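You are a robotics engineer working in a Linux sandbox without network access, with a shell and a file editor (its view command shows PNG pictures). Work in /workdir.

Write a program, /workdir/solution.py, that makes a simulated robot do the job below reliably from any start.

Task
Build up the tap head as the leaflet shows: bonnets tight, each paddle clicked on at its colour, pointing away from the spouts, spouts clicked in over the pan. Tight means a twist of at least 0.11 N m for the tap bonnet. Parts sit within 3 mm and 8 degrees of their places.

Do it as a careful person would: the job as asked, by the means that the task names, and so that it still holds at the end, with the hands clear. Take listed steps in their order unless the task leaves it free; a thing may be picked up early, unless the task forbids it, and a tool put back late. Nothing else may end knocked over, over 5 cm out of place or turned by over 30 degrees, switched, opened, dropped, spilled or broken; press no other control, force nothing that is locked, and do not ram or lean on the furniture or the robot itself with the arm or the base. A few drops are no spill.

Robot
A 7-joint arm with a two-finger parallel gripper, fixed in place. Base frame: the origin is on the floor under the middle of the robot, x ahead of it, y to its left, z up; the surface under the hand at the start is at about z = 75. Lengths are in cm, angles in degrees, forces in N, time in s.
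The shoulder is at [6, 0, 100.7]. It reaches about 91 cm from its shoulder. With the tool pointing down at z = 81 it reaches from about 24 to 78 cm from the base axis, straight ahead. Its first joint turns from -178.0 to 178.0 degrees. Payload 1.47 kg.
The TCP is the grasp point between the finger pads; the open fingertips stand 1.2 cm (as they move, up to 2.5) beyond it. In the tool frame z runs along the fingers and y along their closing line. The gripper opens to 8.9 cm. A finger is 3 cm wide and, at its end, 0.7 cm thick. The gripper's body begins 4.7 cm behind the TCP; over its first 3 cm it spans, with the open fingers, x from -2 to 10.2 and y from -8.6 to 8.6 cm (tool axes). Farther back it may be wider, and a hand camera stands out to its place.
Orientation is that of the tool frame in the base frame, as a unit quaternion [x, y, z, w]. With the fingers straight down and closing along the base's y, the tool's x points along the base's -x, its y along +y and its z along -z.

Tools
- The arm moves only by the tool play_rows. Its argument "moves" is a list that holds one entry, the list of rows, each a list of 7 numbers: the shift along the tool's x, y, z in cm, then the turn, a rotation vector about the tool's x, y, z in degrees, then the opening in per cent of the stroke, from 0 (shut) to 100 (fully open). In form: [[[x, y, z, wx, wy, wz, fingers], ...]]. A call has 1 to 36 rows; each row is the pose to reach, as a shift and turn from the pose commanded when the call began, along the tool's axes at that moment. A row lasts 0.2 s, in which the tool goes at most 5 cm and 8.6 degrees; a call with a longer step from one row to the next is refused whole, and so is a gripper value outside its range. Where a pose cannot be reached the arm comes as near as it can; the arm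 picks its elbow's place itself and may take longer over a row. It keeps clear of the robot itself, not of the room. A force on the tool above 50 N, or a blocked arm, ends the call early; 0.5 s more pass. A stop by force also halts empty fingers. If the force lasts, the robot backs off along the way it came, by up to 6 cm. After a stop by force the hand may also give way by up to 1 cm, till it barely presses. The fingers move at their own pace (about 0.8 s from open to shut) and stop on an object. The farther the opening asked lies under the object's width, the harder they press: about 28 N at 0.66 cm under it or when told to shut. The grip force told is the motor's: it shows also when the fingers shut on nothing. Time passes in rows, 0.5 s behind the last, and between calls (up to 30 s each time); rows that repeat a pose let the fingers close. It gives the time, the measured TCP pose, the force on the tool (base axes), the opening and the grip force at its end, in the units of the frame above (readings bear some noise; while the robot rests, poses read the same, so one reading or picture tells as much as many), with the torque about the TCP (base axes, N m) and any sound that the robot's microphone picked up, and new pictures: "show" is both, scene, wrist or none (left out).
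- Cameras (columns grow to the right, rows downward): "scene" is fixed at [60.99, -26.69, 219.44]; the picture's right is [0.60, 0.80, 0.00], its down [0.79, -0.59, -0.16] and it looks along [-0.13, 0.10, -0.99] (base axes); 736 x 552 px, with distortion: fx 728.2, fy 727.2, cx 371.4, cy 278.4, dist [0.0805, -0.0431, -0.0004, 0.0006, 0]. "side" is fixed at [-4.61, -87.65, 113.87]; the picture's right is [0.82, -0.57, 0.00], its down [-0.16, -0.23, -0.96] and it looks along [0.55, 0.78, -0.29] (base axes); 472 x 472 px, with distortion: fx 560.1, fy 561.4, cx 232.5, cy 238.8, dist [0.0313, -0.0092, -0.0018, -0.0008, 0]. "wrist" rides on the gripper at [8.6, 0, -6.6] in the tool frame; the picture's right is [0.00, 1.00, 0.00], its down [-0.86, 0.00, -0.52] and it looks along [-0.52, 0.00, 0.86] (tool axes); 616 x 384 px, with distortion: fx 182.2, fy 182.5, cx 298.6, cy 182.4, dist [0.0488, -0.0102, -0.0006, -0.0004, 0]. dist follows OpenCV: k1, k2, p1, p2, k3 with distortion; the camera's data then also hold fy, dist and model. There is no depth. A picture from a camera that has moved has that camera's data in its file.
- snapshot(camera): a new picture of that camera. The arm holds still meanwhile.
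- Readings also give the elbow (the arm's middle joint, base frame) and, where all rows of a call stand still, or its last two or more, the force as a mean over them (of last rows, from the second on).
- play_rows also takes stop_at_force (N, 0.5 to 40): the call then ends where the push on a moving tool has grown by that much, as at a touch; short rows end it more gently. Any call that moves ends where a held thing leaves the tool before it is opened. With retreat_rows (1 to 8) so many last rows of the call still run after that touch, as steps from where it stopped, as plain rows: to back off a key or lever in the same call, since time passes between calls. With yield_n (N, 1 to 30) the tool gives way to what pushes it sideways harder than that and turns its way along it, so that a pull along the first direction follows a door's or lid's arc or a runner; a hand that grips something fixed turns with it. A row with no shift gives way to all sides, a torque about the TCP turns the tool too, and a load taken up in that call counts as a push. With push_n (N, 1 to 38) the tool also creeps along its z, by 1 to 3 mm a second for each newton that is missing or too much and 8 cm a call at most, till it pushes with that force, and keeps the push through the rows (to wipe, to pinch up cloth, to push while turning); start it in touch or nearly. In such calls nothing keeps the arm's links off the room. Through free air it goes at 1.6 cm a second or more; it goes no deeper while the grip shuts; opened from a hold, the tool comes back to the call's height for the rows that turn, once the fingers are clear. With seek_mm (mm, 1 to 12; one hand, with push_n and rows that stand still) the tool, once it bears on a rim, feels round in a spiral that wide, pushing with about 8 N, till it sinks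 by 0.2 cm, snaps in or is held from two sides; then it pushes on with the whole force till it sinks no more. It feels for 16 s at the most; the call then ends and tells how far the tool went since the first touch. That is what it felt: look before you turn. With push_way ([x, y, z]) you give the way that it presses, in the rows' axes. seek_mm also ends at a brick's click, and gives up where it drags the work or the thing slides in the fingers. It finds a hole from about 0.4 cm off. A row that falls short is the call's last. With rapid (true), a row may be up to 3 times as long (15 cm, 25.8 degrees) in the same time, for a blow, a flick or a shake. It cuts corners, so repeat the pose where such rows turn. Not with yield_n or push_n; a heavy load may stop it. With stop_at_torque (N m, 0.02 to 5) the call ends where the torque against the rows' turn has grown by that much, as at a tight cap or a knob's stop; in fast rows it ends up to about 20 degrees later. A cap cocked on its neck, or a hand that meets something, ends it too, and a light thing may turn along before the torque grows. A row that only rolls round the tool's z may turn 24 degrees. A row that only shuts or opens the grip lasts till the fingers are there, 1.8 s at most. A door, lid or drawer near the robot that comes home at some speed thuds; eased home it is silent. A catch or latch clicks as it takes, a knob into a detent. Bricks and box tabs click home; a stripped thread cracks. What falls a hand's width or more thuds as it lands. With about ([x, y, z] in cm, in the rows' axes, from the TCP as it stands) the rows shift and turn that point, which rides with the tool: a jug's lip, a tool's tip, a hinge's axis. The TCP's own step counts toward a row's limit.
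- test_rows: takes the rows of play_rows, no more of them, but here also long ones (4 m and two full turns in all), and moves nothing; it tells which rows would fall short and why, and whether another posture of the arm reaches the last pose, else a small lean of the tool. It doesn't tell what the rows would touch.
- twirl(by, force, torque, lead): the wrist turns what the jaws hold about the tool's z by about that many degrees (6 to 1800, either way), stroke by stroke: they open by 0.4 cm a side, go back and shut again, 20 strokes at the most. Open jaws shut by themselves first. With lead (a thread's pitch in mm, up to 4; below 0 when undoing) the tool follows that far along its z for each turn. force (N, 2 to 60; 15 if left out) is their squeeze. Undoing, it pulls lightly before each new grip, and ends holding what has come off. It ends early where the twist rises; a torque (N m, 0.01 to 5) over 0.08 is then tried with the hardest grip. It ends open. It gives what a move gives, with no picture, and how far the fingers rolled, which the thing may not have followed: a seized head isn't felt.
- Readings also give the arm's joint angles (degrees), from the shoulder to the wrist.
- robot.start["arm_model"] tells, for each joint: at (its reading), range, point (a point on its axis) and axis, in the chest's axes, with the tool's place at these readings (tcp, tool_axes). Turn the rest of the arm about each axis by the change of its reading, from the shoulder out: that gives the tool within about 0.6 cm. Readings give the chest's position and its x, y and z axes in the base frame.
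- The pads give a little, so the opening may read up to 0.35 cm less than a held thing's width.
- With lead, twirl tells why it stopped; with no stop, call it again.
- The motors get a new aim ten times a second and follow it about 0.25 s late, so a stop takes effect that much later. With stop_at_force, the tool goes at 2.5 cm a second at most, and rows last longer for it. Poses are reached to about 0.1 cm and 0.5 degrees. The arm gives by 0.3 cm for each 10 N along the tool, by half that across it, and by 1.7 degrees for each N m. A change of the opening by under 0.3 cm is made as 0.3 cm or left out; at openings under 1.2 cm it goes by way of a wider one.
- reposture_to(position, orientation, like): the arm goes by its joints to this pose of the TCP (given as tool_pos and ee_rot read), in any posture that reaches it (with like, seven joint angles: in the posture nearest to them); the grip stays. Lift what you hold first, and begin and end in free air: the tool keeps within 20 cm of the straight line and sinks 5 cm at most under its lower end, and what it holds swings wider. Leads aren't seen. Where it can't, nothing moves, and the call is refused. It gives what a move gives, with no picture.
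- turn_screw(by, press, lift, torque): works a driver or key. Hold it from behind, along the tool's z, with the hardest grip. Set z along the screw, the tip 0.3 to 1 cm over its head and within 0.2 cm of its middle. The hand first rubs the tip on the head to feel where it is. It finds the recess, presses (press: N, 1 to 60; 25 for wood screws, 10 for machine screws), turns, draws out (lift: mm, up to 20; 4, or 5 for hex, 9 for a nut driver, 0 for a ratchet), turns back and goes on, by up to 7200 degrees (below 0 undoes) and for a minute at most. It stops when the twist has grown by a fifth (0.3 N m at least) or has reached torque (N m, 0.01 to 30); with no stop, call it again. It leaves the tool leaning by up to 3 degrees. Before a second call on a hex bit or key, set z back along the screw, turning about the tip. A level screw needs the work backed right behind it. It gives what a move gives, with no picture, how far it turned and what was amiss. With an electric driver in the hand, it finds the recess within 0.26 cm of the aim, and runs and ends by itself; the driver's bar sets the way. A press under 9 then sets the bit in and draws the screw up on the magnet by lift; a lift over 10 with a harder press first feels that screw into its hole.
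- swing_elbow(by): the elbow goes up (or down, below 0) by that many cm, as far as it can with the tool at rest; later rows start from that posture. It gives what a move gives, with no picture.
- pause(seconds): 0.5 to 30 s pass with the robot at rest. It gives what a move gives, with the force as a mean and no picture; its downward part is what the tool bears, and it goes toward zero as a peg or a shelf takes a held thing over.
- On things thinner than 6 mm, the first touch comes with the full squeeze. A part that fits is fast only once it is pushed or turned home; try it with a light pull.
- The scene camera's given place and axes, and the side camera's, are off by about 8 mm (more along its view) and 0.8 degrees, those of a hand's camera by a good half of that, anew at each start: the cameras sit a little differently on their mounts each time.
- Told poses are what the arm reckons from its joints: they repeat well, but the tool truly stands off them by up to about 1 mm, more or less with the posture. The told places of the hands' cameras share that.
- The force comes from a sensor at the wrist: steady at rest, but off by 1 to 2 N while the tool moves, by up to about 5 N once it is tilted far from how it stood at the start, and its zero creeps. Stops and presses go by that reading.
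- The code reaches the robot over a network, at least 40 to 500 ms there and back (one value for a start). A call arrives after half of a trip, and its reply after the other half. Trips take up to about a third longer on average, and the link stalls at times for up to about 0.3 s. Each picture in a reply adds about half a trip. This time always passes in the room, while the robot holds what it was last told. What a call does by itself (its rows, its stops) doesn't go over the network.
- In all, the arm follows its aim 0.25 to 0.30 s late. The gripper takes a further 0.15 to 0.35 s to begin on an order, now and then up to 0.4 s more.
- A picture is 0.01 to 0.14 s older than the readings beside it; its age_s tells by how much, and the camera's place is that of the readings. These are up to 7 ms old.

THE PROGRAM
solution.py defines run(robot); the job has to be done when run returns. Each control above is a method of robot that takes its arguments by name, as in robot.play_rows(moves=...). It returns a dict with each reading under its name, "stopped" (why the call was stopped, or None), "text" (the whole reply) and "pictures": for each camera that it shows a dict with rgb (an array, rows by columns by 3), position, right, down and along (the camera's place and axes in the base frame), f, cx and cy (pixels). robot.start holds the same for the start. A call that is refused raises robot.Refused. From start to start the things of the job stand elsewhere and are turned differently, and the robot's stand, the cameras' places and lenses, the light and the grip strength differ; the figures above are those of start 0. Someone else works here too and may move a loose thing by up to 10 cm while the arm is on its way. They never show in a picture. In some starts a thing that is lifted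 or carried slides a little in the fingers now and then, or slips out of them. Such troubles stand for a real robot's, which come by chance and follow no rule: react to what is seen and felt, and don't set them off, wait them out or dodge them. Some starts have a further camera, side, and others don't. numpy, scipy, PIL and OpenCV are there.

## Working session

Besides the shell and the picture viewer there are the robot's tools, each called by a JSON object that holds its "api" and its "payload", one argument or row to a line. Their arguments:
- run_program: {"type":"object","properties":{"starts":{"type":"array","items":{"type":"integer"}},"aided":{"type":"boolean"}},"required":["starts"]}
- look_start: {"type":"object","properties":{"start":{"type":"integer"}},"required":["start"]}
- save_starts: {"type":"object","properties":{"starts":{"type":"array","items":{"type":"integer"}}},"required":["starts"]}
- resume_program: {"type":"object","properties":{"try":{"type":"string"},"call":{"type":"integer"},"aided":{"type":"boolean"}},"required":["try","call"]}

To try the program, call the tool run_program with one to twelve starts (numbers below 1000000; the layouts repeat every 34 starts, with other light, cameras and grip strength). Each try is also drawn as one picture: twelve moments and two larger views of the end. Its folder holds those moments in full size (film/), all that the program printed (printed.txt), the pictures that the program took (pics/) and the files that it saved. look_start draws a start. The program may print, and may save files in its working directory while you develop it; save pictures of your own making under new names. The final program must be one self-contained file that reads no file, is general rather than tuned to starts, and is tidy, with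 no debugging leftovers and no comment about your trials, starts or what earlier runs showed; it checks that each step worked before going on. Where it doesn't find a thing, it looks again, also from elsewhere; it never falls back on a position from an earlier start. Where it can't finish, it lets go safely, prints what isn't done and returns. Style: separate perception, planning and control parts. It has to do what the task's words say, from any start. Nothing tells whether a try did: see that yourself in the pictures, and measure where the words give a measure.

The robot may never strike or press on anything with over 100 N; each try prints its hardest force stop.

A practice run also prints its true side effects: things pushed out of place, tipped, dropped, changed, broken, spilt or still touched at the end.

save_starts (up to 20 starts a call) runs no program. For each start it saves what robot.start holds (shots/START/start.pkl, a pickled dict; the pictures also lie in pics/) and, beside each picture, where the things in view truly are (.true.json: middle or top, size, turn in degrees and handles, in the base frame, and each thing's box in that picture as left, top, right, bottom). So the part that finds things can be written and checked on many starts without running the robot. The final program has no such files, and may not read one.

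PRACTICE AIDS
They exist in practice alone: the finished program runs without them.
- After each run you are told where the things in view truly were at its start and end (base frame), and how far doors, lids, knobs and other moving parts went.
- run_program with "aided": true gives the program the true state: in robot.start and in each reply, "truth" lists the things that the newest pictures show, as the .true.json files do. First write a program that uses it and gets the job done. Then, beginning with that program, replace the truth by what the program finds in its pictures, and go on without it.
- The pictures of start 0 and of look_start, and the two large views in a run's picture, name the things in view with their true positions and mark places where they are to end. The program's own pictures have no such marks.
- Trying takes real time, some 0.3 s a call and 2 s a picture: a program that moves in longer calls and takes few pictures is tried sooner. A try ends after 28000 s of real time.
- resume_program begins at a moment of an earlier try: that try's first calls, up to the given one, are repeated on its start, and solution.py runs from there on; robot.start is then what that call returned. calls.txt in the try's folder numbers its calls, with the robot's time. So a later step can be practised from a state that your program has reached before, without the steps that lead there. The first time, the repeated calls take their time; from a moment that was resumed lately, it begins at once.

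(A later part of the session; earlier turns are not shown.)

```bash
cd /workdir && cat src/33_stray* src/70_arm*
```

```text
# =============================================================================
# Perception: a part that has been dropped, by what it changes in pictures that are taken again
# =============================================================================

UNSURE = 0.25                                    # what a pixel counts for where a change would not show


def change_map(old, new, level, explained):
    """From 0 to 1, how much each pixel differs between two pictures from one place, but for some solids."""
    rows, columns = new.rgb.shape[:2]
    pixels = np.stack(np.meshgrid(np.linspace(0, columns - 1, columns // 4), np.linspace(0, rows - 1, rows // 4)), -1)
    moves = old.project(new.on_level(pixels, level)).reshape(pixels.shape) - pixels
    pixels = np.stack(np.meshgrid(np.arange(columns), np.arange(rows)), -1) + cv2.resize(moves, (columns, rows))
    before, after = (np.log(cv2.GaussianBlur(rgb, (0, 0), 0.8) + 0.15 * new.map("level"))
                     for rgb in (lookup(old.rgb, pixels), new.rgb))
    shade = cv2.medianBlur(np.clip(128 + 100 * (after - before), 0, 255).astype(np.uint8), 61)
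    after = after - (shade.astype(np.float32) - 128) / 100
    near = np.ones((3, 3), np.uint8)
    outside = np.maximum(after - cv2.dilate(before, near), cv2.erode(before, near) - after).max(-1)
    change = cv2.morphologyEx(ramp(outside, 0.05, 0.2), cv2.MORPH_CLOSE, disc(5))
    shown = (new.map("open") * lookup(old.map("open"), pixels) > 0.99) & (new.paint(explained, 2) == 0)
    return np.where(shown, change, UNSURE).astype(np.float32)


def likely_poses(kind, views, changes, around, spread, things):
    """(cover, pose), the best first, in which a part near some place would cover what has changed in all views."""
    def cover(points, blur):
        return np.mean([view.sample(cv2.GaussianBlur(change, (0, 0), blur), points, UNSURE)
                        for view, change in zip(views, changes)], 0)

    def scores(middles, turns, blur):
        points = middles[:, None] + np.einsum("nij,kj->nki", turns.as_matrix(), body)
        gaps = points[..., 2] - lookup(floors, (points - places[0, 0])[..., 1::-1] / 0.4, BENCH_Z)
        sunk, afloat = np.clip(-gaps - 0.2, 0, 1), np.clip(gaps.min(1) - 0.5, 0, 2)
        return (cover(points, blur) - sunk).mean(1) - 0.15 * sunk.max(1) - 0.05 * afloat

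    rng = np.random.default_rng(0)
    body = skin(kind.solids, 0.4)
    middle = body.mean(0)
    body = rng.choice(body - middle, 60)
    places = plane_grid(Pose.flat(*around), 2.5 * spread + 4, 2.5 * spread + 4, 0.4)
    places[..., 2] = floors = floor_height(places, things).astype(np.float32)
    cells = np.vstack([places.reshape(-1, 3) + height * UP for height in (0.5, 1.3, 2.1, 3.0, 4.0)])
    odds = cover(cells, 1.5) ** 8 * np.exp(-np.linalg.norm((cells - around)[:, :2], axis=1) / spread) + 1e-12
    tilts = Rotation.from_rotvec(rng.normal(0, 0.15 if kind in (PAN, GRILLE) else 2.0, (12000, 3)))
    turns = Rotation.from_rotvec(rng.uniform(0, 2 * np.pi, (len(tilts), 1)) * UP) * tilts
    if kind is GRILLE:                           # upside down it has the same outline as upright
        turns = turns * Rotation.from_matrix(rng.choice([rest.R for rest in kind.rests[:2]], len(turns), p=(0.75, 0.25)))
    middles = rng.choice(cells, len(turns), p=odds / odds.sum()) - turns.apply(rng.choice(body, len(turns)))
    best = np.argsort(-scores(middles, turns, 4.0))[:120]
    spin = 1 / np.linalg.norm(body, axis=1).max()
    for size in np.geomspace(1.0, 0.08, 14):
        best = np.repeat(best, 30)
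        steps = rng.normal(0, size, (2, len(best), 3)) * (np.arange(len(best)) % 30 > 0)[:, None]
        middles, turns = middles[best] + 0.5 * steps[0], Rotation.from_rotvec(spin * steps[1]) * turns[best]
        worth = scores(middles, turns, 1 + 3 * size)
        best = worth.reshape(-1, 30).argmax(1) + np.arange(0, len(worth), 30)
    return [(float(worth[k]), Pose(middles[k] - turns[k].apply(middle), turns[k].as_matrix()))
            for k in sorted(best, key=lambda k: -worth[k])]


def lodged(thing, things):
    """A part lowered and tilted till it rests on what is under it. What stands much higher is rather beside it."""
    own, pose = skin(thing.kind.solids, 0.9), thing.pose
    for most in (0.3, 0.2, 0.05):
        points = pose.at(own)
        middle = points.mean(0)
        rises = floor_height(points, things, {other.kind for other in things}, 0.2) - points[:, 2]
        rises = np.where(rises > 1.3, BENCH_Z - points[:, 2], rises)
        levers = np.c_[np.ones(len(own)), np.cross(points - middle, UP)[:, :2]]
        rise, *tilt = linprog([1, 0, 0], -levers, -rises, bounds=[(None, None)] + [(-most, most)] * 2).x
        spin = turn(np.degrees([*tilt, 0]))
        pose = Pose(middle + rise * UP + spin @ (pose.p - middle), spin @ pose.R)
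    return pose


def fit_stray(thing, views, things, shift):
    """A part that may lie in any way, fitted to some views. A pose in which it would rest gets the benefit of the doubt."""
    kind, others = thing.kind, [other for other in things if other is not thing]
    free, resting = replace(thing), replace(thing)
    free.pose, free.support = fit_outline(kind, thing.pose, views, in_space(thing, shift), 3)
    if kind in (PAN, GRILLE):
        free.pose, _ = fit_outline(kind, free.pose, views, [(3.0 * free.pose.R[:, 1], np.zeros(3))])
        free.pose, free.support = fit_outline(kind, free.pose, views, in_space(free, shift), 3)
    resting.pose = free.pose
    for size in (1.0, 0.3):
        resting.pose = lodged(resting, others)
        resting.pose, resting.support = fit_outline(kind, resting.pose, views, on_bench(kind, False, 0.5 * size, 8 * size))
    free.support *= 0.9
    best = max(free, resting, key=lambda stray: stray.support)
    return replace(best, pose=best.unrolled)


def refit_stray(thing, views, things, shift):
    """Like fit_stray, but a paddle or a bonnet is also tried with each of its other sides up."""
    poses = [thing.pose] + (lies(thing.kind, thing.spot(thing.bottom)) if thing.kind in HOLLOWS else [])
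    others = [other for other in things if other is not thing]
    return max((fit_stray(replace(thing, pose=pose), views, others, shift) for pose in poses),
               key=lambda stray: stray.support + hollow_clue(stray, views))


def find_dropped(part, views, changes, things):
    """A part that fell from where it was last known to be, as it most likely lies now."""
    def worth(thing):
        points = skin(thing.solids, 0.5)
        cover = np.mean([view.sample(change, points, UNSURE) for view, change in zip(views, changes)])
        return thing.support + 0.5 * cover + hollow_clue(thing, views)

    points = skin(part.solids, 1.0)
    guesses = [part.pose.raised((floor_height(points, things) - points[:, 2]).max())]
    marks = np.vstack(part.kind.solids)[::3] * ([0, 0, 1] if part.kind.round else 1)
    solid = [thing for thing in things if not (thing.kind is GRILLE and part.kind is PLUNGER)]      # a stem fits a slot
    for cover, pose in likely_poses(part.kind, views, changes, part.middle, 14 if part.searches else 9, solid):
        if cover > 0.45 and all(np.abs(pose.at(marks) - other.at(marks)).max() > 0.7 for other in guesses):
            guesses.append(pose)
    best = max((fit_stray(replace(part, pose=pose, witnesses=views), views, things, 0.5) for pose in guesses[:12]), key=worth)
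    return max(best, refit_stray(best, views, things, 0.5), key=worth) if part.kind in HOLLOWS else best
# =============================================================================
# Control: the arm
# =============================================================================

class Arm:
    """Turns poses in the base frame into calls of the robot, and keeps track of what it was told."""

    def __init__(self, robot):
        self.robot = robot
        self.reading = robot.start
        self.kinematics = Kinematics(robot.start)
        self.aim = told_tool(robot.start)
        self.grip = FULL_OPENING
        self.mounts = [self.aim.inverse() @ told_camera(robot.start["pictures"]["wrist"])]
        self.rig = Rig(self.mounts[0])
        self.sounds = []

    @property
    def pose(self):
        return told_tool(self.reading)

    @property
    def opening(self):
        return self.reading["opening"]

    @property
    def wrist(self):
        return self.reading["joint angles"][6]

    @property
    def stretched(self):
        return self.reading["joint angles"][3] < 30

    @property
    def tangled(self):
        """Whether the posture has wandered far from the one with the elbow on top."""
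        first, second, third = self.reading["joint angles"][:3]
        return abs(third) > 70 or second < -70 or abs(wrap(first - self.kinematics.polar(self.pose)[1])) > 80

    @property
    def gripping(self):
        """Whether something keeps the jaws from closing as far as they were told."""
        return self.opening > self.grip + 0.15

    def call(self, control, **arguments):
        """Any control that gives readings. True if it ran to its end."""
        try:
            self.reading = getattr(self.robot, control)(**arguments)
        except self.robot.Refused as refusal:
            raise Trouble(f"{control} was refused: {refusal}") from None
        self.aim = self.pose
        self.sounds += [text for text in self.reading["text"].splitlines() if text.startswith("heard")]
        return not self.reading["stopped"]

    def look(self):
        """A picture. Its told place is steadier than the readings, so the aim is taken from it."""
        view = View(self.robot.snapshot(camera="wrist")["pictures"]["wrist"], self.opening, self.rig)
        self.mounts.append(self.pose.inverse() @ view.told)
        self.rig.mount = Pose(np.median([mount.p for mount in self.mounts], 0),
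                              Rotation.from_matrix([mount.R for mount in self.mounts]).mean().as_matrix())
        self.aim = view.tool
        return view

    def row(self, pose):
        relative = self.aim.inverse() @ pose
        return np.r_[relative.p, turn_vector(relative.R), np.clip(100 * self.grip / FULL_OPENING, 0, 100)]

    def play(self, poses, **options):
        """One call of play_rows. True if it ran to its end."""
        whole = self.call("play_rows", moves=[[self.row(pose).tolist() for pose in poses]], **options)
        if whole and not {"push_n", "yield_n"} & set(options):
            self.aim = poses[-1]
        return whole

    def follow(self, poses, speed=4.6):
        """Runs through a path in free air in few calls; a pose given twice is a corner to be met."""
        path = list(poses)
        while path:
            if len(path) > 6:
                self.raise_elbow()
            rows, last = [], np.zeros(6)
            while path and len(rows) < 35 and np.linalg.norm(last[3:]) < 150:
                pose = path.pop(0)
                while path and path[0] is not pose and (not rows or rows[-1] is not pose):
                    step = self.row(path[0])[:6] - last
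                    if np.linalg.norm(step[:3]) > speed or np.linalg.norm(step[3:]) > 8.0:
                        break
                    pose = path.pop(0)
                rows.append(pose)
                last = self.row(pose)[:6]
            if not self.play(rows + rows[-1:] * (not path)):
                raise Trouble("the arm was stopped: " + str(self.reading["stopped"]))
            off = self.aim.inverse() @ self.pose
            if np.linalg.norm(off.p) > 0.3 or np.linalg.norm(turn_vector(off.R)) > 0.8:
                self.aim = self.pose
                if np.linalg.norm(off.p) > 1.5 or np.linalg.norm(turn_vector(off.R)) > 5:
                    raise Trouble("the arm fell short of a pose")

    def move(self, goal, speed=4.6):
        self.follow(line(self.aim, goal, min(speed, 2.0) / 1.01), speed)

    def fly(self, goal, height):
        """Up to a height that clears everything, round to the goal and down to it."""
        start, above = (self.kinematics.drawn_in(pose.at_height(max(height, pose.p[2]))) for pose in (self.aim, goal))
        self.follow(cornered(line(self.aim, start), self.kinematics.sweep([start, above], self.wrist), line(above, goal)))

    def feel(self, goal, step=0.15, force=3.0):
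        """Creeps to a pose. True if it met something on the way."""
        poses = line(self.aim, goal, step)
        return not all(self.play(poses[k:k + 36], stop_at_force=force) for k in range(0, len(poses), 36))

    def spiral_in(self, goal, radius):
        """Closes in on a pose in level circles, unless something resists."""
        turns = [goal.shifted(about_z(45 * k)[:, 0] * radius * min(1.0, 2 - k / 8)) for k in range(16 if radius else 0)]
        if not self.play(turns + [goal] * 2, stop_at_force=7):
            self.feel(goal)

    def load(self):
        """How hard the tool is pulled down while it rests."""
        aim = self.aim
        self.call("pause", seconds=1.0)
        self.aim = aim
        return -self.reading.get("mean force", self.reading["ft_force"])[2]

        self.grip = float(np.clip(opening, 0.0, FULL_OPENING))
        self.play([self.aim] * 3)

    def press(self, force, rows=4, **options):
        """Pushes straight down with a force."""
        self.play([self.aim] * rows, push_n=force, push_way=(self.aim.R.T @ -UP).tolist(), **options)

    def ease_off(self):
        """Takes a push back while giving way sideways, so that the arm has no spring left in it."""
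        self.press(1, rows=10, yield_n=2)

    def roll(self, angle, step, **options):
        """Turns the tool round its own axis. Gives how far it got."""
        before, count = self.wrist, int(np.ceil(abs(angle) / step))
        rows = [[0, 0, 0, 0, 0, angle * k / count, self.row(self.aim)[6]] for k in range(1, count + 1)]
        start = self.pose
        self.call("play_rows", moves=[rows], **options)
        turned = heading((start.inverse() @ self.pose).R[:, 0])
        return turned + 360 * round((self.wrist - before - turned) / 360)

    def twirl(self, angle, lead, torque):
        """Screws what lies between the jaws, and leaves them open. Gives how far the fingers rolled."""
        self.call("twirl", by=angle, force=20, torque=torque, lead=lead)
        self.grip = self.opening
        return self.reading.get("fingers rolled", angle)

    def raise_elbow(self):
        """Brings the elbow back on top once it has wandered, so that no joint nears its end."""
        if abs(self.reading["joint angles"][2]) > 40:
            aim = self.aim
            self.call("swing_elbow", by=25)
            self.aim = aim

    def reposture(self, goal):
        """Goes by the joints to a pose high in the air, in the posture that the plans count on."""
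        angles = self.kinematics.solve(goal)
        self.call("reposture_to", position=goal.p.tolist(), orientation=Rotation.from_matrix(goal.R).as_quat().tolist(),
                  like=angles.tolist())

    def untangle(self):
        """Brings a tangled arm back into its usual posture.

        It goes to where the upper arm can stand upright, since there the shoulder unwinds with the tool nearly still.
        """
        for _ in range(5 if self.tangled else 0):
            goal = self.kinematics.aloft(48.0, self.kinematics.polar(self.pose)[1])
            with suppress(Trouble):
                self.fly(goal, BENCH_Z + 27)
            with suppress(Trouble):
                self.call("swing_elbow", by=25)
                if self.pose.p[2] > BENCH_Z + 24:
                    return self.reposture(goal)
```

```bash
cd /workdir && cat src/80_job*| sed -n 1,340p
```

```text
# =============================================================================
# Control: looking round
# =============================================================================

class Scout:
    """Moves the hand camera about to find the tap head and all that lies round it."""
    SHIFTS = ((0, 0), (-4, 8), (3, -8), (-7, -4), (6, 4))       # each survey looks from other places than the last

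    def __init__(self, arm):
        self.arm, self.kin, self.rig = arm, arm.kinematics, arm.rig
        self.head = None
        self.close_views = []
        self.shifts = cycle(self.SHIFTS)

    def viewpoint(self, camera_place, pitch):
        """A reachable tool pose that has the hand camera at a place, or as near it as can be."""
        outward = unit((camera_place - self.kin.shoulder) * [1, 1, 0])
        for shift in (0, -3, 3, -6, 6, -10, 10, -15, 15, -20, 20, -26, -34):
            for lean in (pitch, pitch - 12, pitch + 12, pitch - 24):
                R = tool_axes(heading(outward) + 180, lean)
                pose = Pose(camera_place + shift * outward - R @ self.rig.mount.p, R)
                if self.kin.polar(pose)[0] > 27 and self.kin.reaches(pose):
                    return pose
        raise Trouble("no pose to look from")

    def locate_head(self):
        self.head = find_head(self.arm.look(), self.kin.shoulder)
        facing = heading((self.head.pose if self.head else self.arm.pose).p - self.kin.shoulder)
        self.arm.reposture(self.kin.aloft(42.0, facing))
        for azimuth in (facing, 0, 40, -40, 80, -80, 20, -20, 60, -60):
            if self.head and self.calibrate():
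                return self.head
            place = self.kin.shoulder + about_z(azimuth)[:, 0] * 50
            self.arm.fly(self.viewpoint(np.r_[place[:2], BENCH_Z + 36], 25), BENCH_Z + 26)
            self.head = find_head(self.arm.look(), self.kin.shoulder)
        raise Trouble("the tap head was not found")

    def calibrate(self):
        """Looks at the head from all round, which fixes its place and the camera's mount."""
        views = []
        for yaw, pitch, distance in ((180, 20, 24), (60, 0, 21), (100, 25, 19), (140, -15, 22), (180, 0, 19),
                                     (220, -15, 22), (260, 25, 19), (300, 0, 21)):
            R = tool_axes(self.head.pose.yaw + yaw, pitch)
            camera = self.head.pose.at([-4.0, -1.4, DECK_Z]) - distance * (R @ self.rig.mount.R[:, 2])
            pose = Pose(camera - R @ self.rig.mount.p, R)
            if not self.kin.reaches(pose):
                continue
            self.arm.fly(pose, BENCH_Z + (14 if views else 26))
            views.append(self.arm.look())
            if len(views) == 1:
                self.head = find_head(views[0], self.kin.shoulder)
                if not self.head:
                    return False
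        if len(views) < 5 or calibrate(views, self.head, self.rig) > 0.6:
            return False
        learn_colours(views, self.head, self.rig)
        self.close_views = views
        return True

    def survey(self):
        """Pictures of the whole station; the first time, those of the calibration come with them."""
        views, self.close_views = self.close_views, []
        side = 1 if self.head.pose.local(self.arm.aim.p)[1] > 0 else -1
        dx, dy = next(self.shifts)
        self.arm.grip = FULL_OPENING
        for x, pitch, ys in ((min(3 + dx, 4), 25, (42, 21, 0, -21, -42)), (-16 + dx, 10, (-42, -21, 0, 21, 42))):
            for y in ys:
                self.arm.untangle()
                camera = self.head.pose.at([x, side * np.clip(y + dy, -45, 45), 27])
                self.arm.fly(self.viewpoint(camera, pitch), BENCH_Z + 17)
                views.append(self.arm.look())
        return views


# =============================================================================
# Control: taking, inserting and setting down
# =============================================================================

class Handler:
    """Takes parts from the bench and brings them to where they go."""
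    LEAST_SUPPORT = {PAN: 0.3, GRILLE: 0.25, PLUNGER: 0.28, SPRING: 0.16, BONNET: 0.3, PADDLE: 0.48, SPOUT: 0.26}

    def __init__(self, arm, stock):
        self.arm, self.kin, self.stock = arm, arm.kinematics, stock
        self.part = self.grasp = None
        self.astray = False                      # whether the held part stood somewhere after a fall
        self.vain_looks = []                     # where the camera was when a part did not show
        self.retaken = []                        # the album's views that have been taken again

    def planner(self, without=None):
        return Planner(self.kin, self.stock, without)

    def holding(self):
        return self.part is not None and self.arm.gripping

    def travel(self, goal, opening=None):
        """Goes to a pose. Jaws that are to be narrower there close before, those to be wider open after."""
        load = [skin(replace(self.part, pose=self.grasp.tool.inverse()).solids, 1.5)] if self.part else []
        if opening and opening < self.arm.grip:
            self.arm.set_grip(opening)
        self.arm.untangle()
        self.arm.follow(self.planner().route(self.arm.aim, goal, self.arm.wrist, self.arm.opening, load))
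        if opening and opening > self.arm.grip:
            self.arm.set_grip(opening)

    def look_down(self, points, height, axes=None):
        """A picture from some height right over some points."""
        axes = tool_axes(heading(points.mean(0) - self.kin.shoulder) + 180, 15) if axes is None else axes
        self.travel(self.planner().lookout(points, height, axes, self.arm.rig.mount, self.vain_looks), FULL_OPENING)
        view = self.arm.look()
        self.stock.remember([view])
        return view

    def look_at(self, thing, axes=None):
        """A close picture of a thing from above; a long one lies across it."""
        if thing.kind in (PAN, GRILLE):
            away = abs(wrap(thing.pose.yaw - heading(thing.pose.p - self.kin.shoulder))) < 90
            axes = tool_axes(thing.pose.yaw + 180 * away, 15)
        corners = np.vstack(thing.solids)
        points = box(*zip(corners.min(0)[:2], corners.max(0)[:2]), (thing.top,)) if thing.kind.round else corners
        return self.look_down(points, thing.top + 12 - points[:, 2].mean(), axes)

    def search_springs(self, area, half_x, half_y):
        """The springs on a patch round a pose, by a close look."""
        return self.stock.check_springs(self.look_down(area.at(face(half_x, half_y, 1.5)), 13), area, half_x, half_y)

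    def trace(self, part):
        """Looks for a dropped part by taking earlier pictures of the place again."""
        views, changes = [], []
        for old, things in self.stock.pictures_of(part, self.retaken, self.planner().roomy):
            self.retaken.append(old)
            with suppress(Trouble):
                self.travel(old.tool, FULL_OPENING)
                views.append(self.arm.look())
                changes.append(change_map(old, views[-1], BENCH_Z + 2, self.stock.changes_since(things)))
        found = find_dropped(part, views, changes, self.stock.things) if len(views) > 1 else None
        DEV_dump(self, part, views, changes, found)  # DEV
        part.searches += 1
        if found and found.support > 0.92 * self.LEAST_SUPPORT[part.kind]:
            self.stock.missing.remove(part)
            self.stock.loose.append(replace(found, searches=0))

    def confirm(self, thing, views, shift):
        before = thing.pose
        support = self.stock.refit(thing, views, shift)
        print("  seen", thing.name, round(support, 2), (thing.pose.p - before.p).round(2)[:2], thing.pose.p.round(2))  # DEV
        if support < self.LEAST_SUPPORT[thing.kind]:
            self.stock.doubt(thing)
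            self.vain_looks.append(views[-1].told.p)
            raise Trouble(f"the {thing.name} is not where it was")

    def inspect(self, thing):
        """Makes sure of a loose part and its pose by a close look. Gives the picture."""
        grasp = next(self.planner(thing).grasps(thing), None)
        view = self.look_at(thing, grasp and grasp.on(thing.pose).R)
        self.confirm(thing, [view], 0.8)
        return view

    def take(self, thing, grasp, first_view):
        self.travel(hover_over(thing, grasp.on(thing.pose)), grasp.opening)
        self.confirm(thing, [first_view, self.arm.look()], 0.3)
        racked = thing.kind is SPOUT and thing.upright
        bare_load = self.arm.load() if racked else None
        pose = grasp.on(thing.pose)
        try:
            self.close_in(thing, pose)
            self.grip(thing, grasp.hold)
        except Trouble:
            self.stock.doubt(thing)
            self.stock.botched.append((grasp.hold, pose))
            raise
        if thing.kind is GRILLE and grasp.hold.width < 1 and abs(self.arm.opening - grasp.hold.width) > 0.1:
            thing.pose, thing.witnesses = thing.pose @ GRILLE.overturn, thing.witnesses or [first_view]
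            raise Trouble("the grille lies the other way up")          # its legs are thinner than its tab
        self.stock.loose.remove(thing)
        self.part, self.grasp = replace(thing, taken_after=len(self.stock.album), witnesses=[]), grasp
        self.astray = racked and bool(thing.witnesses)
        if racked:
            self.draw_from_rack(pose @ grasp.tool.inverse(), bare_load)
        else:
            self.arm.move(self.arm.aim.raised(2.0), 0.7)
        self.arm.move(self.arm.aim.raised(3.5))

    def close_in(self, thing, pose):
        """Lowers the open jaws round a part; where they meet something, a little to either side."""
        for aside in (0.0, 0.25, -0.25):
            goal = pose @ Pose.flat(0, aside, 0)
            if aside:
                self.arm.move(self.arm.aim.raised(0.8))
                self.arm.move(goal.at_height(self.arm.aim.p[2]))
            if not self.arm.feel(goal, 0.3, 4.0) or self.short_of(goal) < (0.55 if thing.witnesses else 0.25):
                return
            print("  met", round(self.short_of(goal), 2))  # DEV
        raise Trouble(f"the fingers met something beside the {thing.name}")

    def grip(self, thing, hold):
        self.arm.set_grip(hold.width - hold.squeeze)
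        if self.arm.gripping and self.arm.reading["grip_force"] < 12:
            self.arm.set_grip(self.arm.grip - 0.6)
        print("  took", thing.name, thing.rest, HOLDS[thing.kind][thing.rest].index(hold), self.arm.opening, self.arm.reading["grip_force"], self.kin.polar(self.arm.aim).round())  # DEV
        low, high = (-0.15, 0.2) if hold is HOLDS[PADDLE][0][0] else (-0.65, 0.35)    # a hub is wider than it is high
        if not self.arm.gripping or not low < self.arm.opening - hold.width < high \
                or thing.kind is PAN and support_of(thing, self.arm.look()) < 0.2:
            raise Trouble(f"the {thing.name} was not gripped well")

    def draw_from_rack(self, spout, bare_load):
        """Stands the gripped spout straight in its hole, so that it does not bind, and draws it out."""
        straight = Pose.flat(*(spout.at(0.65 * UP) - 0.65 * UP), spout.yaw) @ self.grasp.tool
        self.arm.move(straight)
        self.arm.spiral_in(straight, 0.1)
        self.arm.move(straight.raised(2.4), 0.3)
        load = self.arm.load() - bare_load
        print("  load", round(load, 2))  # DEV
        if load > 0.95:
            self.arm.feel(straight)
            self.stock.loose.append(self.part)
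            self.let_go()
            raise Trouble("the rack came up with the spout")

    def carry(self, pose, height):
        """Brings the held part to some height over a pose. Gives the tool's pose for when it is there."""
        seat = pose @ self.grasp.tool
        self.travel(seat.raised(height))
        self.arm.look()
        if not self.holding():
            raise Trouble(f"the {self.part.name} slipped from the fingers")
        return seat

    def short_of(self, seat):
        return self.arm.pose.p[2] - seat.p[2]

    def insert(self, seat, snug, loose, beyond=0.8):
        """Lowers the held part to its seat, and feels round for the way in where it meets a rim.

        It is in when it gets within `snug` of the seat. As it may have slid along the pads, it is also in when it
        gets within `loose` and no deeper, and the way in is also sought a little to either side. The hole for a spout
        is so shallow that in this case, or if the spout was picked up astray, the hole's walls have to be felt.
        """
        above, along_pads = seat.at_height(self.arm.aim.p[2]), unit(np.cross(seat.R[:, 1], UP))
        spout = self.part.kind is SPOUT
        snug = -np.inf if spout and self.astray else snug
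        for aside in (0.0, 0.55, -0.55, 1.1, -1.1):
            self.arm.move(self.arm.aim.at_height(above.p[2]), 1.0)
            self.arm.move(above.shifted(aside * along_pads))
            for _ in range(3):
                touched = self.arm.feel(self.arm.aim.at_height(seat.p[2] - beyond))
                before = self.short_of(seat)
                print("  down", touched, round(before, 2))  # DEV
                if before > snug and self.holding():
                    self.arm.press(5, seek_mm=4)
                    print("  seek", (self.arm.pose.p - seat.p).round(2), str(self.arm.reading["stopped"])[:70])  # DEV
                if not self.holding():
                    raise Trouble(f"the {self.part.name} slipped from the fingers")
                stuck = before - self.short_of(seat) < 0.15
                walls = "held from two sides" in str(self.arm.reading["stopped"])
                if self.short_of(seat) < (loose if stuck and (walls or not spout) else snug):
                    return
                if stuck:
                    break
        raise Trouble(f"the {self.part.name} does not go in")

    def nip(self, pose, opening, closed, height=4.0):
        """Comes down round something that stays where it is, and closes the jaws on it."""
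        self.travel(pose.raised(height), opening)
        self.arm.look()
        self.arm.move(pose.raised(height))
        self.arm.feel(pose, 0.3, 4.0)
        self.arm.set_grip(closed)

    def let_go(self, gap=0.8):
        """Opens the jaws a little and rises till the hand is clear; fingers that might hook the part draw back first."""
        hooked = self.part and hooks(self.part, self.grasp)
        self.arm.set_grip(self.arm.opening + gap)
        self.part = self.grasp = None
        if hooked:
            self.arm.move(self.arm.aim @ UNHOOK, 1.0)
        self.rise()

    def rise(self):
        planner, path = self.planner(), []
        for height in range(1, 17):
            pose = self.arm.aim.raised(height)
            if height > 5 or self.arm.stretched:
                pose = self.kin.drawn_in(pose)
            path += line(path[-1] if path else self.arm.aim, pose)
            if height > 2 and planner.roomy(path[-1]) and planner.reaches(path[-1], roll=np.inf):
                break
        with suppress(Trouble if self.arm.tangled else ()):
            self.arm.follow(path, 2.1)

    def set_down(self, pose):
        """Puts the held part on the bench, or a spout in the rack. Gives it as it should then lie."""
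        seat = self.carry(pose, 3.0)
        thing = replace(self.part, pose=pose, support=1.0)
        if thing.kind is SPOUT and thing.upright:
            self.insert(seat, 0.4, 0.95)
            thing.pose = pose @ SPOUT_LEAN
        else:
            self.arm.feel(seat.raised(-0.8), 0.15, 2.5)
            thing = thing.settled(BENCH_Z)
        self.stock.loose.append(thing)
        self.let_go()
        if thing.kind in (SPOUT, GRILLE) and not thing.upright:
            thing.witnesses = [self.look_at(thing)]
            near = [Pose.flat(*(thing.middle + [x, y, 0]), yaw) @ thing.pose.shifted(-thing.middle)
                    for x, y, yaw in product((-1.2, 0, 1.2), (-1.2, 0, 1.2), (-15, 0, 15))]
            thing.pose = settle(thing.kind, near, thing.witnesses, 0.7, 9.0).pose
        return thing

    def move_aside(self, thing, view):
        plan = self.planner(thing).to_free_spot(thing)
        if not plan:
            self.stock.doubt(thing)
            self.stock.botched.clear()
            raise Trouble(f"the {thing.name} cannot be got at")
        self.take(thing, plan[0], view)
        return self.set_down(plan[1])

    def free_the_hand(self):
        """Sets down what the hand holds, if anything, and leaves it open and clear of all things."""
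        if self.holding():
            self.rise()
            self.set_down(self.planner().free_goal(self.part, self.grasp) or self.part.pose)
            return
        if self.part:
            self.stock.missing.append(replace(self.part, pose=self.arm.pose @ self.grasp.tool.inverse()))
        self.let_go()


# =============================================================================
# Control: the job
# =============================================================================

class Job:
    TRIES = 10                                   # for each step

    def __init__(self, robot):
        self.arm = Arm(robot)
        self.scout = Scout(self.arm)
        self.head = self.stock = self.hands = None
```

```bash
cd /workdir && cat src/80_job*| sed -n 341,700p
```

```text
        self.clicked = []
        self.failures = 0                        # of the step in hand

    # ---- finding and fetching ----

    def begin(self):
        self.head = self.scout.locate_head()
        self.stock = Stock(self.head, [Thing(TAP_HEAD, self.head.pose)])
        self.hands = Handler(self.arm, self.stock)
        self.look_round()

    def look_round(self):
        self.stock.update(self.scout.survey())

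    def choose(self, part):
        """The likeliest of the loose things that may serve as a part."""
        things = [thing for thing in self.stock.loose if thing.kind is part.kind and thing.colour == part.colour
                  and self.stock.beyond_tape(thing.pose) < 4 + 2 * self.failures]
        if part.kind is SPRING and all(self.stock.doubts(thing) for thing in things):
            things = self.comb_for_springs() or things
        if not things:
            raise Trouble(f"no {part.name} is in sight")
        return max(things, key=self.stock.promise)

    def comb_for_springs(self):
        """Close looks all over the station, till one shows a spring."""
        for row, x in enumerate((-12, -21, -3, 6)):
            for y in range(-40, 41, 10):
                with suppress(Trouble):
                    springs = self.hands.search_springs(self.head.spot(x, y * (-1) ** row, 0), 4.5, 5.0)
                    if springs := [spring for spring in springs if not self.stock.doubts(spring)]:
                        return springs
        return []

    def fetch(self, part, place, height):
        """Holds a part at some height over a place; one that lies awkwardly is first set down elsewhere."""
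        thing = self.choose(part)
        for _ in range(6):
            view = self.hands.inspect(thing)
            plan = self.hands.planner(thing).to_place(thing, place)
            if plan:
                self.hands.take(thing, plan[0], view)
                return self.hands.carry(plan[1], height)
            may_topple = not thing.upright and part.kind in (PLUNGER, BONNET, PADDLE)
            thing = self.hands.move_aside(thing, view)
            if may_topple:
                self.look_round()
                thing = self.choose(part)
        raise Trouble(f"no grasp fits the {part.name}")

    def clear_pocket(self):
        """Sets the springs that lie where the pan goes out on the bench."""
        for y in (9.0, 4.5, 0.0, -4.5, -9.0):
            area = self.head.spot(POCKET_X, y, POCKET_Z)
            for _ in range(4):
                springs = [spring for spring in self.hands.search_springs(area, 3.6, 4.8)
                           if (np.abs(self.head.pose.local(spring.middle)[:2] - [POCKET_X, 0]) < [4.3, 13.4]).all()]
                if not springs:
                    break
                spring = max(springs, key=self.stock.promise)
                self.hands.move_aside(spring, self.hands.inspect(spring))

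    # ---- fitting ----

    def in_place(self, part):
        """Whether a close look shows a part at its place. A grille that is not well in the pan is noted as loose."""
        seen = fitted_part(part, self.hands.look_at(part))
        if seen and part.kind is GRILLE and seen.support < 0.7:
            if all(thing.upright for thing in self.stock.loose if thing.kind is GRILLE):
                self.stock.loose = [thing for thing in self.stock.loose if thing.kind is not GRILLE] + [seen]
            return False
        return seen is not None

    def fit(self, part, bring_home):
        """Has a part brought home, unless it has got there in a failed try, and checks that it is."""
        self.stock.missing = [thing for thing in self.stock.missing if thing.kind is part.kind]
        if self.failures and self.in_place(part):
            self.stock.loose = [thing for thing in self.stock.loose if np.linalg.norm(thing.middle - part.middle) > 1.2]
            self.stock.forget_near(part, 5.0)
            self.stock.fixed.append(part)
            return
        bring_home(part)
        part.taken_after = self.hands.part.taken_after
        self.stock.fixed.append(part)
        try:
            self.hands.let_go(0.35 if part.kind is PAN else 0.9)
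            if not self.in_place(part):
                raise Trouble(f"the {part.name} does not show at its place")
        except Trouble:
            self.stock.fixed.remove(part)
            self.stock.missing.append(replace(part))
            raise

    def clear_round(self, part, reach):
        """Sets aside what lies loose at a part's place."""
        for thing in [thing for thing in self.stock.loose
                      if thing.kind in HOLDS and np.linalg.norm(thing.middle - part.middle) < reach]:
            self.hands.move_aside(thing, self.hands.inspect(thing))

    def seat_pan(self, part):
        if self.failures > 1:
            self.clear_round(part, 6.0)
            self.clear_pocket()
        off_the_block = -0.08 * part.pose.R[:, 0]
        seat = self.fetch(part, part.pose.shifted(off_the_block), 4.5)
        self.hands.insert(seat, 0.15, 0.9)
        self.arm.spiral_in(seat.shifted(-off_the_block).at_height(self.arm.aim.p[2] + 0.05), 0.0)

    def seat_grille(self, part):
        """The last circling also brings the pan to the middle of its play."""
        seat = self.fetch(part, part.pose, 3.5)
        self.hands.insert(seat, 0.15, 0.9)
        self.arm.spiral_in(seat.at_height(self.arm.aim.p[2] + 0.05), 0.25)

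    def centre_grille(self, grille):
        """Slides the grille by its tab to the middle of its play, if it lies off that."""
        tab = pinch(180, 0, 0, 1.9, 0.6)
        for allowed in (0.19, 0.22, 0.25, 0.28):
            seen = fitted_part(grille, self.hands.look_at(grille))
            if not seen:
                raise Trouble("the grille does not show in the pan")
            if np.linalg.norm(seen.pose.p - grille.pose.p) < allowed:
                return
            self.hands.nip(Pose(seen.pose.p, grille.pose.R) @ tab, 2.2, 0.0)
            self.arm.spiral_in(grille.pose @ tab, 0.0)
            self.hands.let_go()
        raise Trouble("the grille does not stay in the middle of the pan")

    def seat_plunger(self, part):
        self.hands.insert(self.fetch(part, part.pose, 4.0), 0.3, 1.0)

    def right_stem(self, plunger):
        """Sees that a plunger stands straight in its valve; jaws that close on its stem from two sides right it."""
        outward = heading(plunger.pose.p - self.arm.kinematics.shoulder)
        for yaw in (180, 270, 225, 135):
            if stem_stands(plunger, self.hands.look_at(plunger)):
                return
            self.hands.nip(Pose.flat(*plunger.pose.p, outward) @ pinch(yaw, 0, 0, 3.2, 0.6), 4.4, 0.3)
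            self.hands.let_go()
        raise Trouble("the plunger does not stand straight")

    def seat_spring(self, part):
        """It is let go with its foot in the valve's neck, and sinks the rest of the way."""
        self.clear_round(part, 3.0)
        self.right_stem(plunger_under(part))
        self.hands.insert(self.fetch(part, part.pose.raised(0.65), 4.0), 0.2, 0.9, beyond=0.2)

    def seat_bonnet(self, part):
        self.hands.insert(self.fetch(part, part.pose, 3.8), 0.3, 0.75)

    def seat_paddle(self, part):
        self.hands.insert(self.fetch(part, part.pose, 2.6), 0.3, 0.85)

    def seat_spout(self, part):
        seat = self.fetch(part, part.pose, 2.6)
        self.arm.sounds.clear()
        self.hands.insert(seat, 0.5, 0.95, beyond=0.6)
        self.click(part, (19, 26))

    def click(self, part, forces):
        """Presses down, harder if need be, till a part is heard to snap home."""
        for force in forces:
            self.arm.press(force, rows=12, yield_n=2)
            print("  pressed", self.arm.sounds, self.arm.pose.local(part.pose.p).round(2), self.arm.reading["ft_force"])  # DEV
            self.arm.ease_off()
            print("  eased", self.arm.pose.local(part.pose.p).round(2), self.arm.reading["ft_force"])  # DEV
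            if any("snap" in sound or "click" in sound for sound in self.arm.sounds):
                return self.clicked.append(part)
        raise Trouble(f"the {part.name} did not click home")

    def feel_top(self, top, opening):
        """Sets the fingertips down on a spot. Gives how much higher they met something."""
        pose = top @ pinch(180, 0, 0, 0.0, opening)
        self.hands.travel(pose.raised(3.2), max(opening, 1.4))
        if not opening:
            self.arm.set_grip(0.0)
        self.arm.feel(pose.raised(-0.6))
        print("  top", round(self.hands.short_of(pose), 2))  # DEV
        return self.hands.short_of(pose)

    def grip_bonnet(self, grip):
        self.hands.nip(grip, 4.4, 2.4)
        if not self.arm.gripping or self.hands.short_of(grip) > 0.5:
            raise Trouble("the bonnet could not be gripped")

    def tighten(self, bonnet):
        """Starts the bonnet on its thread under a push, screws it down till it is tight, and feels that it is down."""
        home = bonnet.pose.raised(THREAD_END_Z - THREAD_START_Z)
        grip = Pose.flat(*bonnet.pose.p) @ pinch(heading(home.p - self.arm.kinematics.shoulder) + 270, 0, 0, 0.4, 3.14)
        self.grip_bonnet(grip)
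        if self.failures:                        # it may have dropped past the start of its thread
            self.arm.feel(grip.raised(2.0), 0.3, 4.0)
            self.arm.feel(grip)
            self.hands.let_go(1.2)
            self.grip_bonnet(grip)
        self.arm.press(5)
        turned = self.arm.roll(200, 12, push_n=5, stop_at_torque=0.12)
        print("  rolled", round(turned), self.arm.reading["stopped"], (self.arm.pose.p - grip.p).round(2))  # DEV
        for _ in range(4):
            turned += self.arm.twirl(1400 - turned, THREAD_LEAD_MM, torque=0.2)
            print("  twirled", round(turned), self.arm.reading["stopped"], (self.arm.pose.p - grip.p).round(2))  # DEV
            if self.arm.reading["stopped"] or turned > 1300:
                break
        if "twist" not in str(self.arm.reading["stopped"]):
            raise Trouble("the bonnet did not get tight")
        tight = self.arm.aim
        self.hands.rise()
        if self.feel_top(home.raised(1.8), 1.4) > 0.3:
            self.hands.rise()
            self.hands.travel(tight.raised(4.0), 4.4)
            self.arm.feel(tight, 0.4, 4.0)
            self.arm.twirl(-turned - 60, -THREAD_LEAD_MM, torque=0.4)
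            raise Trouble("the bonnet had bound on its thread")
        self.hands.rise()
        bonnet.pose = home

    def point_paddle(self, paddle):
        """Sees that a paddle, still loose on its stem, points straight back; closing jaws bring its lever round."""
        for _ in range(3):
            seen = fitted_part(paddle, self.hands.look_at(paddle))
            if not seen:
                raise Trouble(f"the {paddle.name} does not show on its stem")
            if abs(wrap(seen.pose.yaw - paddle.pose.yaw)) < 3.5:
                return
            lever = paddle.pose @ Pose.flat(3.2, 0, 0) @ pinch(180, 0, 0, 0.0, 1.6)
            self.hands.nip(lever, 5.6, 1.7)
            self.hands.let_go()
        raise Trouble(f"the {paddle.name} does not point away from the spouts")

    def click_spout(self, spout):
        """For a spout that slid from the fingers in its socket; any other was clicked in as it was brought."""
        if spout in self.clicked:
            return
        grasp = all_grasps(SPOUT, 0)[0]
        self.hands.nip(grasp.on(spout.pose), grasp.opening, 0.0, 8.0)
        self.arm.sounds.clear()
        self.click(spout, (19, 26))
        self.hands.let_go()

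    def click_paddle(self, paddle):
        if paddle in self.clicked:
            return
        self.point_paddle(paddle)
        if abs(self.feel_top(paddle.pose.raised(1.9), 0.0)) > 0.5:
            raise Trouble(f"the {paddle.name} is not down on its stem")
        self.arm.sounds.clear()
        self.click(paddle, (32, 37))
        self.hands.rise()

    # ---- the steps, and what to do when one fails ----

    def steps(self):
        """The leaflet's steps in their order, as (what, how)."""
        def fitting(part, bring_home, where=""):
            return f"fitting the {part.name}{where}", partial(self.fit, part, bring_home)

        spot = self.head.spot
        valves = [(y, colour, f" of the {colour} valve") for y, colour in zip(VALVE_YS, self.head.colours)]
        pan, grille = Thing(PAN, spot(POCKET_X, 0, POCKET_Z)), Thing(GRILLE, spot(POCKET_X, 0, GRILLE_Z))
        steps = [("clearing the pocket", self.clear_pocket), fitting(pan, self.seat_pan),
                 fitting(grille, self.seat_grille), ("centring the grille", partial(self.centre_grille, grille))]
        steps += [fitting(Thing(PLUNGER, spot(0, y, PLUNGER_Z)), self.seat_plunger, where) for y, _, where in valves]
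        steps += [fitting(Thing(SPRING, spot(0, y, SPRING_Z)), self.seat_spring, where) for y, _, where in valves]
        for y, _, where in valves:
            bonnet = Thing(BONNET, spot(0, y, THREAD_START_Z))
            steps += [fitting(bonnet, self.seat_bonnet, where), (f"tightening the bonnet{where}", partial(self.tighten, bonnet))]
        for y, colour, _ in valves:
            paddle = Thing(PADDLE, spot(0, y, PADDLE_Z), colour)
            steps += [fitting(paddle, self.seat_paddle), (f"clicking the {paddle.name} on", partial(self.click_paddle, paddle))]
        for y, _, where in valves:
            spout = Thing(SPOUT, spot(SOCKET_X, y, SPOUT_Z))
            steps += [fitting(spout, self.seat_spout, where), (f"clicking the spout{where} in", partial(self.click_spout, spout))]
        return steps

    def persist(self, what, step):
        """Does a step; after each failure it frees the hand, looks round and tries again. True if it worked."""
        print(what)  # DEV
        for self.failures in range(self.TRIES):
            try:
                if self.failures:
                    self.hands.free_the_hand()
                    for part in list(self.stock.missing):
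                        self.hands.trace(part)
                    self.look_round()
                step()
                return True
            except Exception as trouble:
                print(f"While {what}: {trouble}")
                isinstance(trouble, Trouble) or print(__import__("traceback").format_exc())  # DEV
        return False

    def stand_clear(self):
        """Ends with an empty hand high over the bench."""
        for _ in range(3):
            with suppress(Trouble):
                if self.hands.part or self.arm.aim.p[2] < BENCH_Z + 14:
                    self.hands.free_the_hand()
                return self.hands.travel(self.arm.kinematics.drawn_in(self.arm.aim.at_height(BENCH_Z + 27)), FULL_OPENING)
        with suppress(Trouble):
            if self.hands.holding():
                self.arm.feel(self.arm.aim.at_height(BENCH_Z + 2.5), 0.4)
            self.hands.let_go()

    def do_all(self):
        try:
            self.begin()
        except Trouble as trouble:
            return print(f"Nothing is done: {trouble}.")
        left = self.steps()
        while left and self.persist(*left[0]):
            left.pop(0)
        self.stand_clear()
        print("Not done: " + "; ".join(what for what, _ in left) + "." if left else "The tap head is built up.")


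def run(robot):
    Job(robot).do_all()
```

```bash
cd /workdir && cat src/50_kin*
```

```text
# =============================================================================
# Planning: the arm's reach and its paths
# =============================================================================

class Kinematics:
    """The arm as robot.start describes it, taken with its elbow up."""
    MOST_ROLL = 168.0                            # of the last joint, at a pose where there is work to do

    def __init__(self, start):
        model = start["arm_model"]
        chest = Pose(np.array(start["chest position"], float), np.array(start["chest axes"], float).T)
        self.zero = np.array(model["at"], float)
        self.limits = np.array(model["range"], float)
        self.points = chest.at(model["point"])
        self.axes = np.array(model["axis"], float) @ chest.R.T
        self.tool = chest @ Pose(np.array(model["tcp"], float), np.array(model["tool_axes"], float).T)
        self.shoulder = self.points[0]

    def forward(self, angles):
        """The tool's pose, and each joint's point and axis."""
        moved = Pose(np.zeros(3), np.eye(3))
        points, axes = [], []
        for point, axis, change in zip(self.points, self.axes, angles - self.zero):
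            points.append(moved.at(point))
            axes.append(moved.R @ axis)
            rotation = turn(axis * change)
            moved = moved @ Pose(point - rotation @ point, rotation)
        return moved @ self.tool, np.array(points), np.array(axes)

    def polar(self, pose):
        """[radius, azimuth, height, lean x, lean y, twist] of a tool pose, seen from the shoulder."""
        offset = pose.p - self.shoulder
        azimuth = heading(offset)
        R = about_z(-azimuth) @ pose.R
        across = np.cross(-UP, R[:, 2])
        lean = np.degrees(np.arctan2(np.linalg.norm(across), -R[2, 2])) * across / (np.linalg.norm(across) + 1e-12)
        twist = heading((turn(-lean) @ R @ TOOL_DOWN)[:, 0]) % 360
        return np.array([np.hypot(*offset[:2]), azimuth, pose.p[2], lean[0], lean[1], twist])

    def from_polar(self, values):
        radius, azimuth, z, lean_x, lean_y, twist = values
        swing = about_z(azimuth)
        return Pose(np.r_[(self.shoulder + radius * swing[:, 0])[:2], z],
                    swing @ turn([lean_x, lean_y, 0.0]) @ tool_axes(twist))

    def aloft(self, radius, azimuth):
        """A tool pose in the free air high over the bench."""
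        return self.from_polar([radius, azimuth, BENCH_Z + 34, 0.0, 0.0, 180.0])

    def solve(self, pose):
        """Joint angles for a pose, clear of the joints' ends and of full stretch, or None. The last joint may be anywhere."""
        radius, azimuth, *_, twist = self.polar(pose)
        angles = np.array([azimuth, radius - 35.0, 0.0, 190.0 - 1.6 * radius, 0.0, 55.0, 180.0 - twist])
        freedom = np.array([1.0, 1.0, 0.2, 1.0, 1.0, 1.0, 1.0])
        margin = np.array([7.0, 7.0, 7.0, 1.0, 7.0, 7.0, -np.inf])
        for _ in range(25):
            tool, points, axes = self.forward(angles)
            error = np.r_[pose.p - tool.p, 20 * np.radians(turn_vector(pose.R @ tool.R.T))]
            if np.linalg.norm(error) < 0.1:
                inside = (angles > self.limits[:, 0] + margin) & (angles < self.limits[:, 1] - margin)
                return angles if inside.all() and angles[3] > 38 and abs(angles[4]) < 100 and angles[5] > 18 else None
            jacobian = np.hstack([np.cross(axes, tool.p - points), 20 * axes]).T * freedom
            step = np.degrees(jacobian.T @ np.linalg.solve(jacobian @ jacobian.T + 0.5 * np.eye(6), error))
            angles = angles + freedom * step * min(1.0, 25 / np.abs(step).max())
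        return None

    def may_reach(self, pose):
        """A quick first test: how far from the shoulder the wrist would have to be."""
        return np.linalg.norm(pose.at([0, 0, -24.7]) - self.shoulder) < 76.0

    def reaches(self, pose):
        angles = self.solve(pose)
        return angles is not None and abs(angles[6]) < self.MOST_ROLL

    def drawn_in(self, pose):
        """A pose brought toward the robot by as much as keeps the arm from full stretch."""
        inward = unit((self.shoulder - pose.p) * [1, 1, 0])
        poses = (pose.shifted(shift * inward) for shift in range(0, 20))
        return next((nearer for nearer in poses if self.solve(nearer) is not None), pose)

    def within(self, pose, inner, outer):
        """A pose brought to between two distances from the robot; there the tool needs no lean."""
        values = self.polar(pose)
        if not inner <= values[0] <= outer:
            values[0] = np.clip(values[0], inner, outer)
            values[3:5] *= 0.5
        return self.from_polar(values)

    def sweep(self, stations, wrist):
        """Poses along arcs round the shoulder, through some stations, that keep the wrist within its range."""
        values = [self.polar(pose) for pose in stations]
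        values[0][5] += 360 * round((180 - wrist - values[0][5]) / 360)
        for k in range(1, len(values) // 2):
            values[k][5] = values[0][5] + wrap(values[k][5] - values[0][5])
        poses = []
        for a, b in zip(values, values[1:]):
            b[1] = a[1] + wrap(b[1] - a[1])
            size = np.abs(b - a) @ [1 / 2, max(a[0], b[0]) / 110, 1 / 2, 1 / 3, 1 / 3, 1 / 3]
            count = int(size + 0.999)
            poses += [self.from_polar(a + (b - a) * k / count) for k in range(1, count + 1)]
        return poses or stations[-1:]


def line(start, goal, step=2.0):
    """Poses along a straight move."""
    shift, spin = goal.p - start.p, turn_vector(goal.R @ start.R.T)
    count = int(max(np.linalg.norm(shift) / step, np.linalg.norm(spin) / 3.0) + 0.999)
    return [Pose(start.p + shift * k / count, turn(spin * k / count) @ start.R) for k in range(1, count + 1)]


def cornered(*legs):
    """One path of several legs; the pose between two legs is given twice, so that it is met."""
    return [pose for leg in legs for pose in leg + leg[-1:]][:-1]
```

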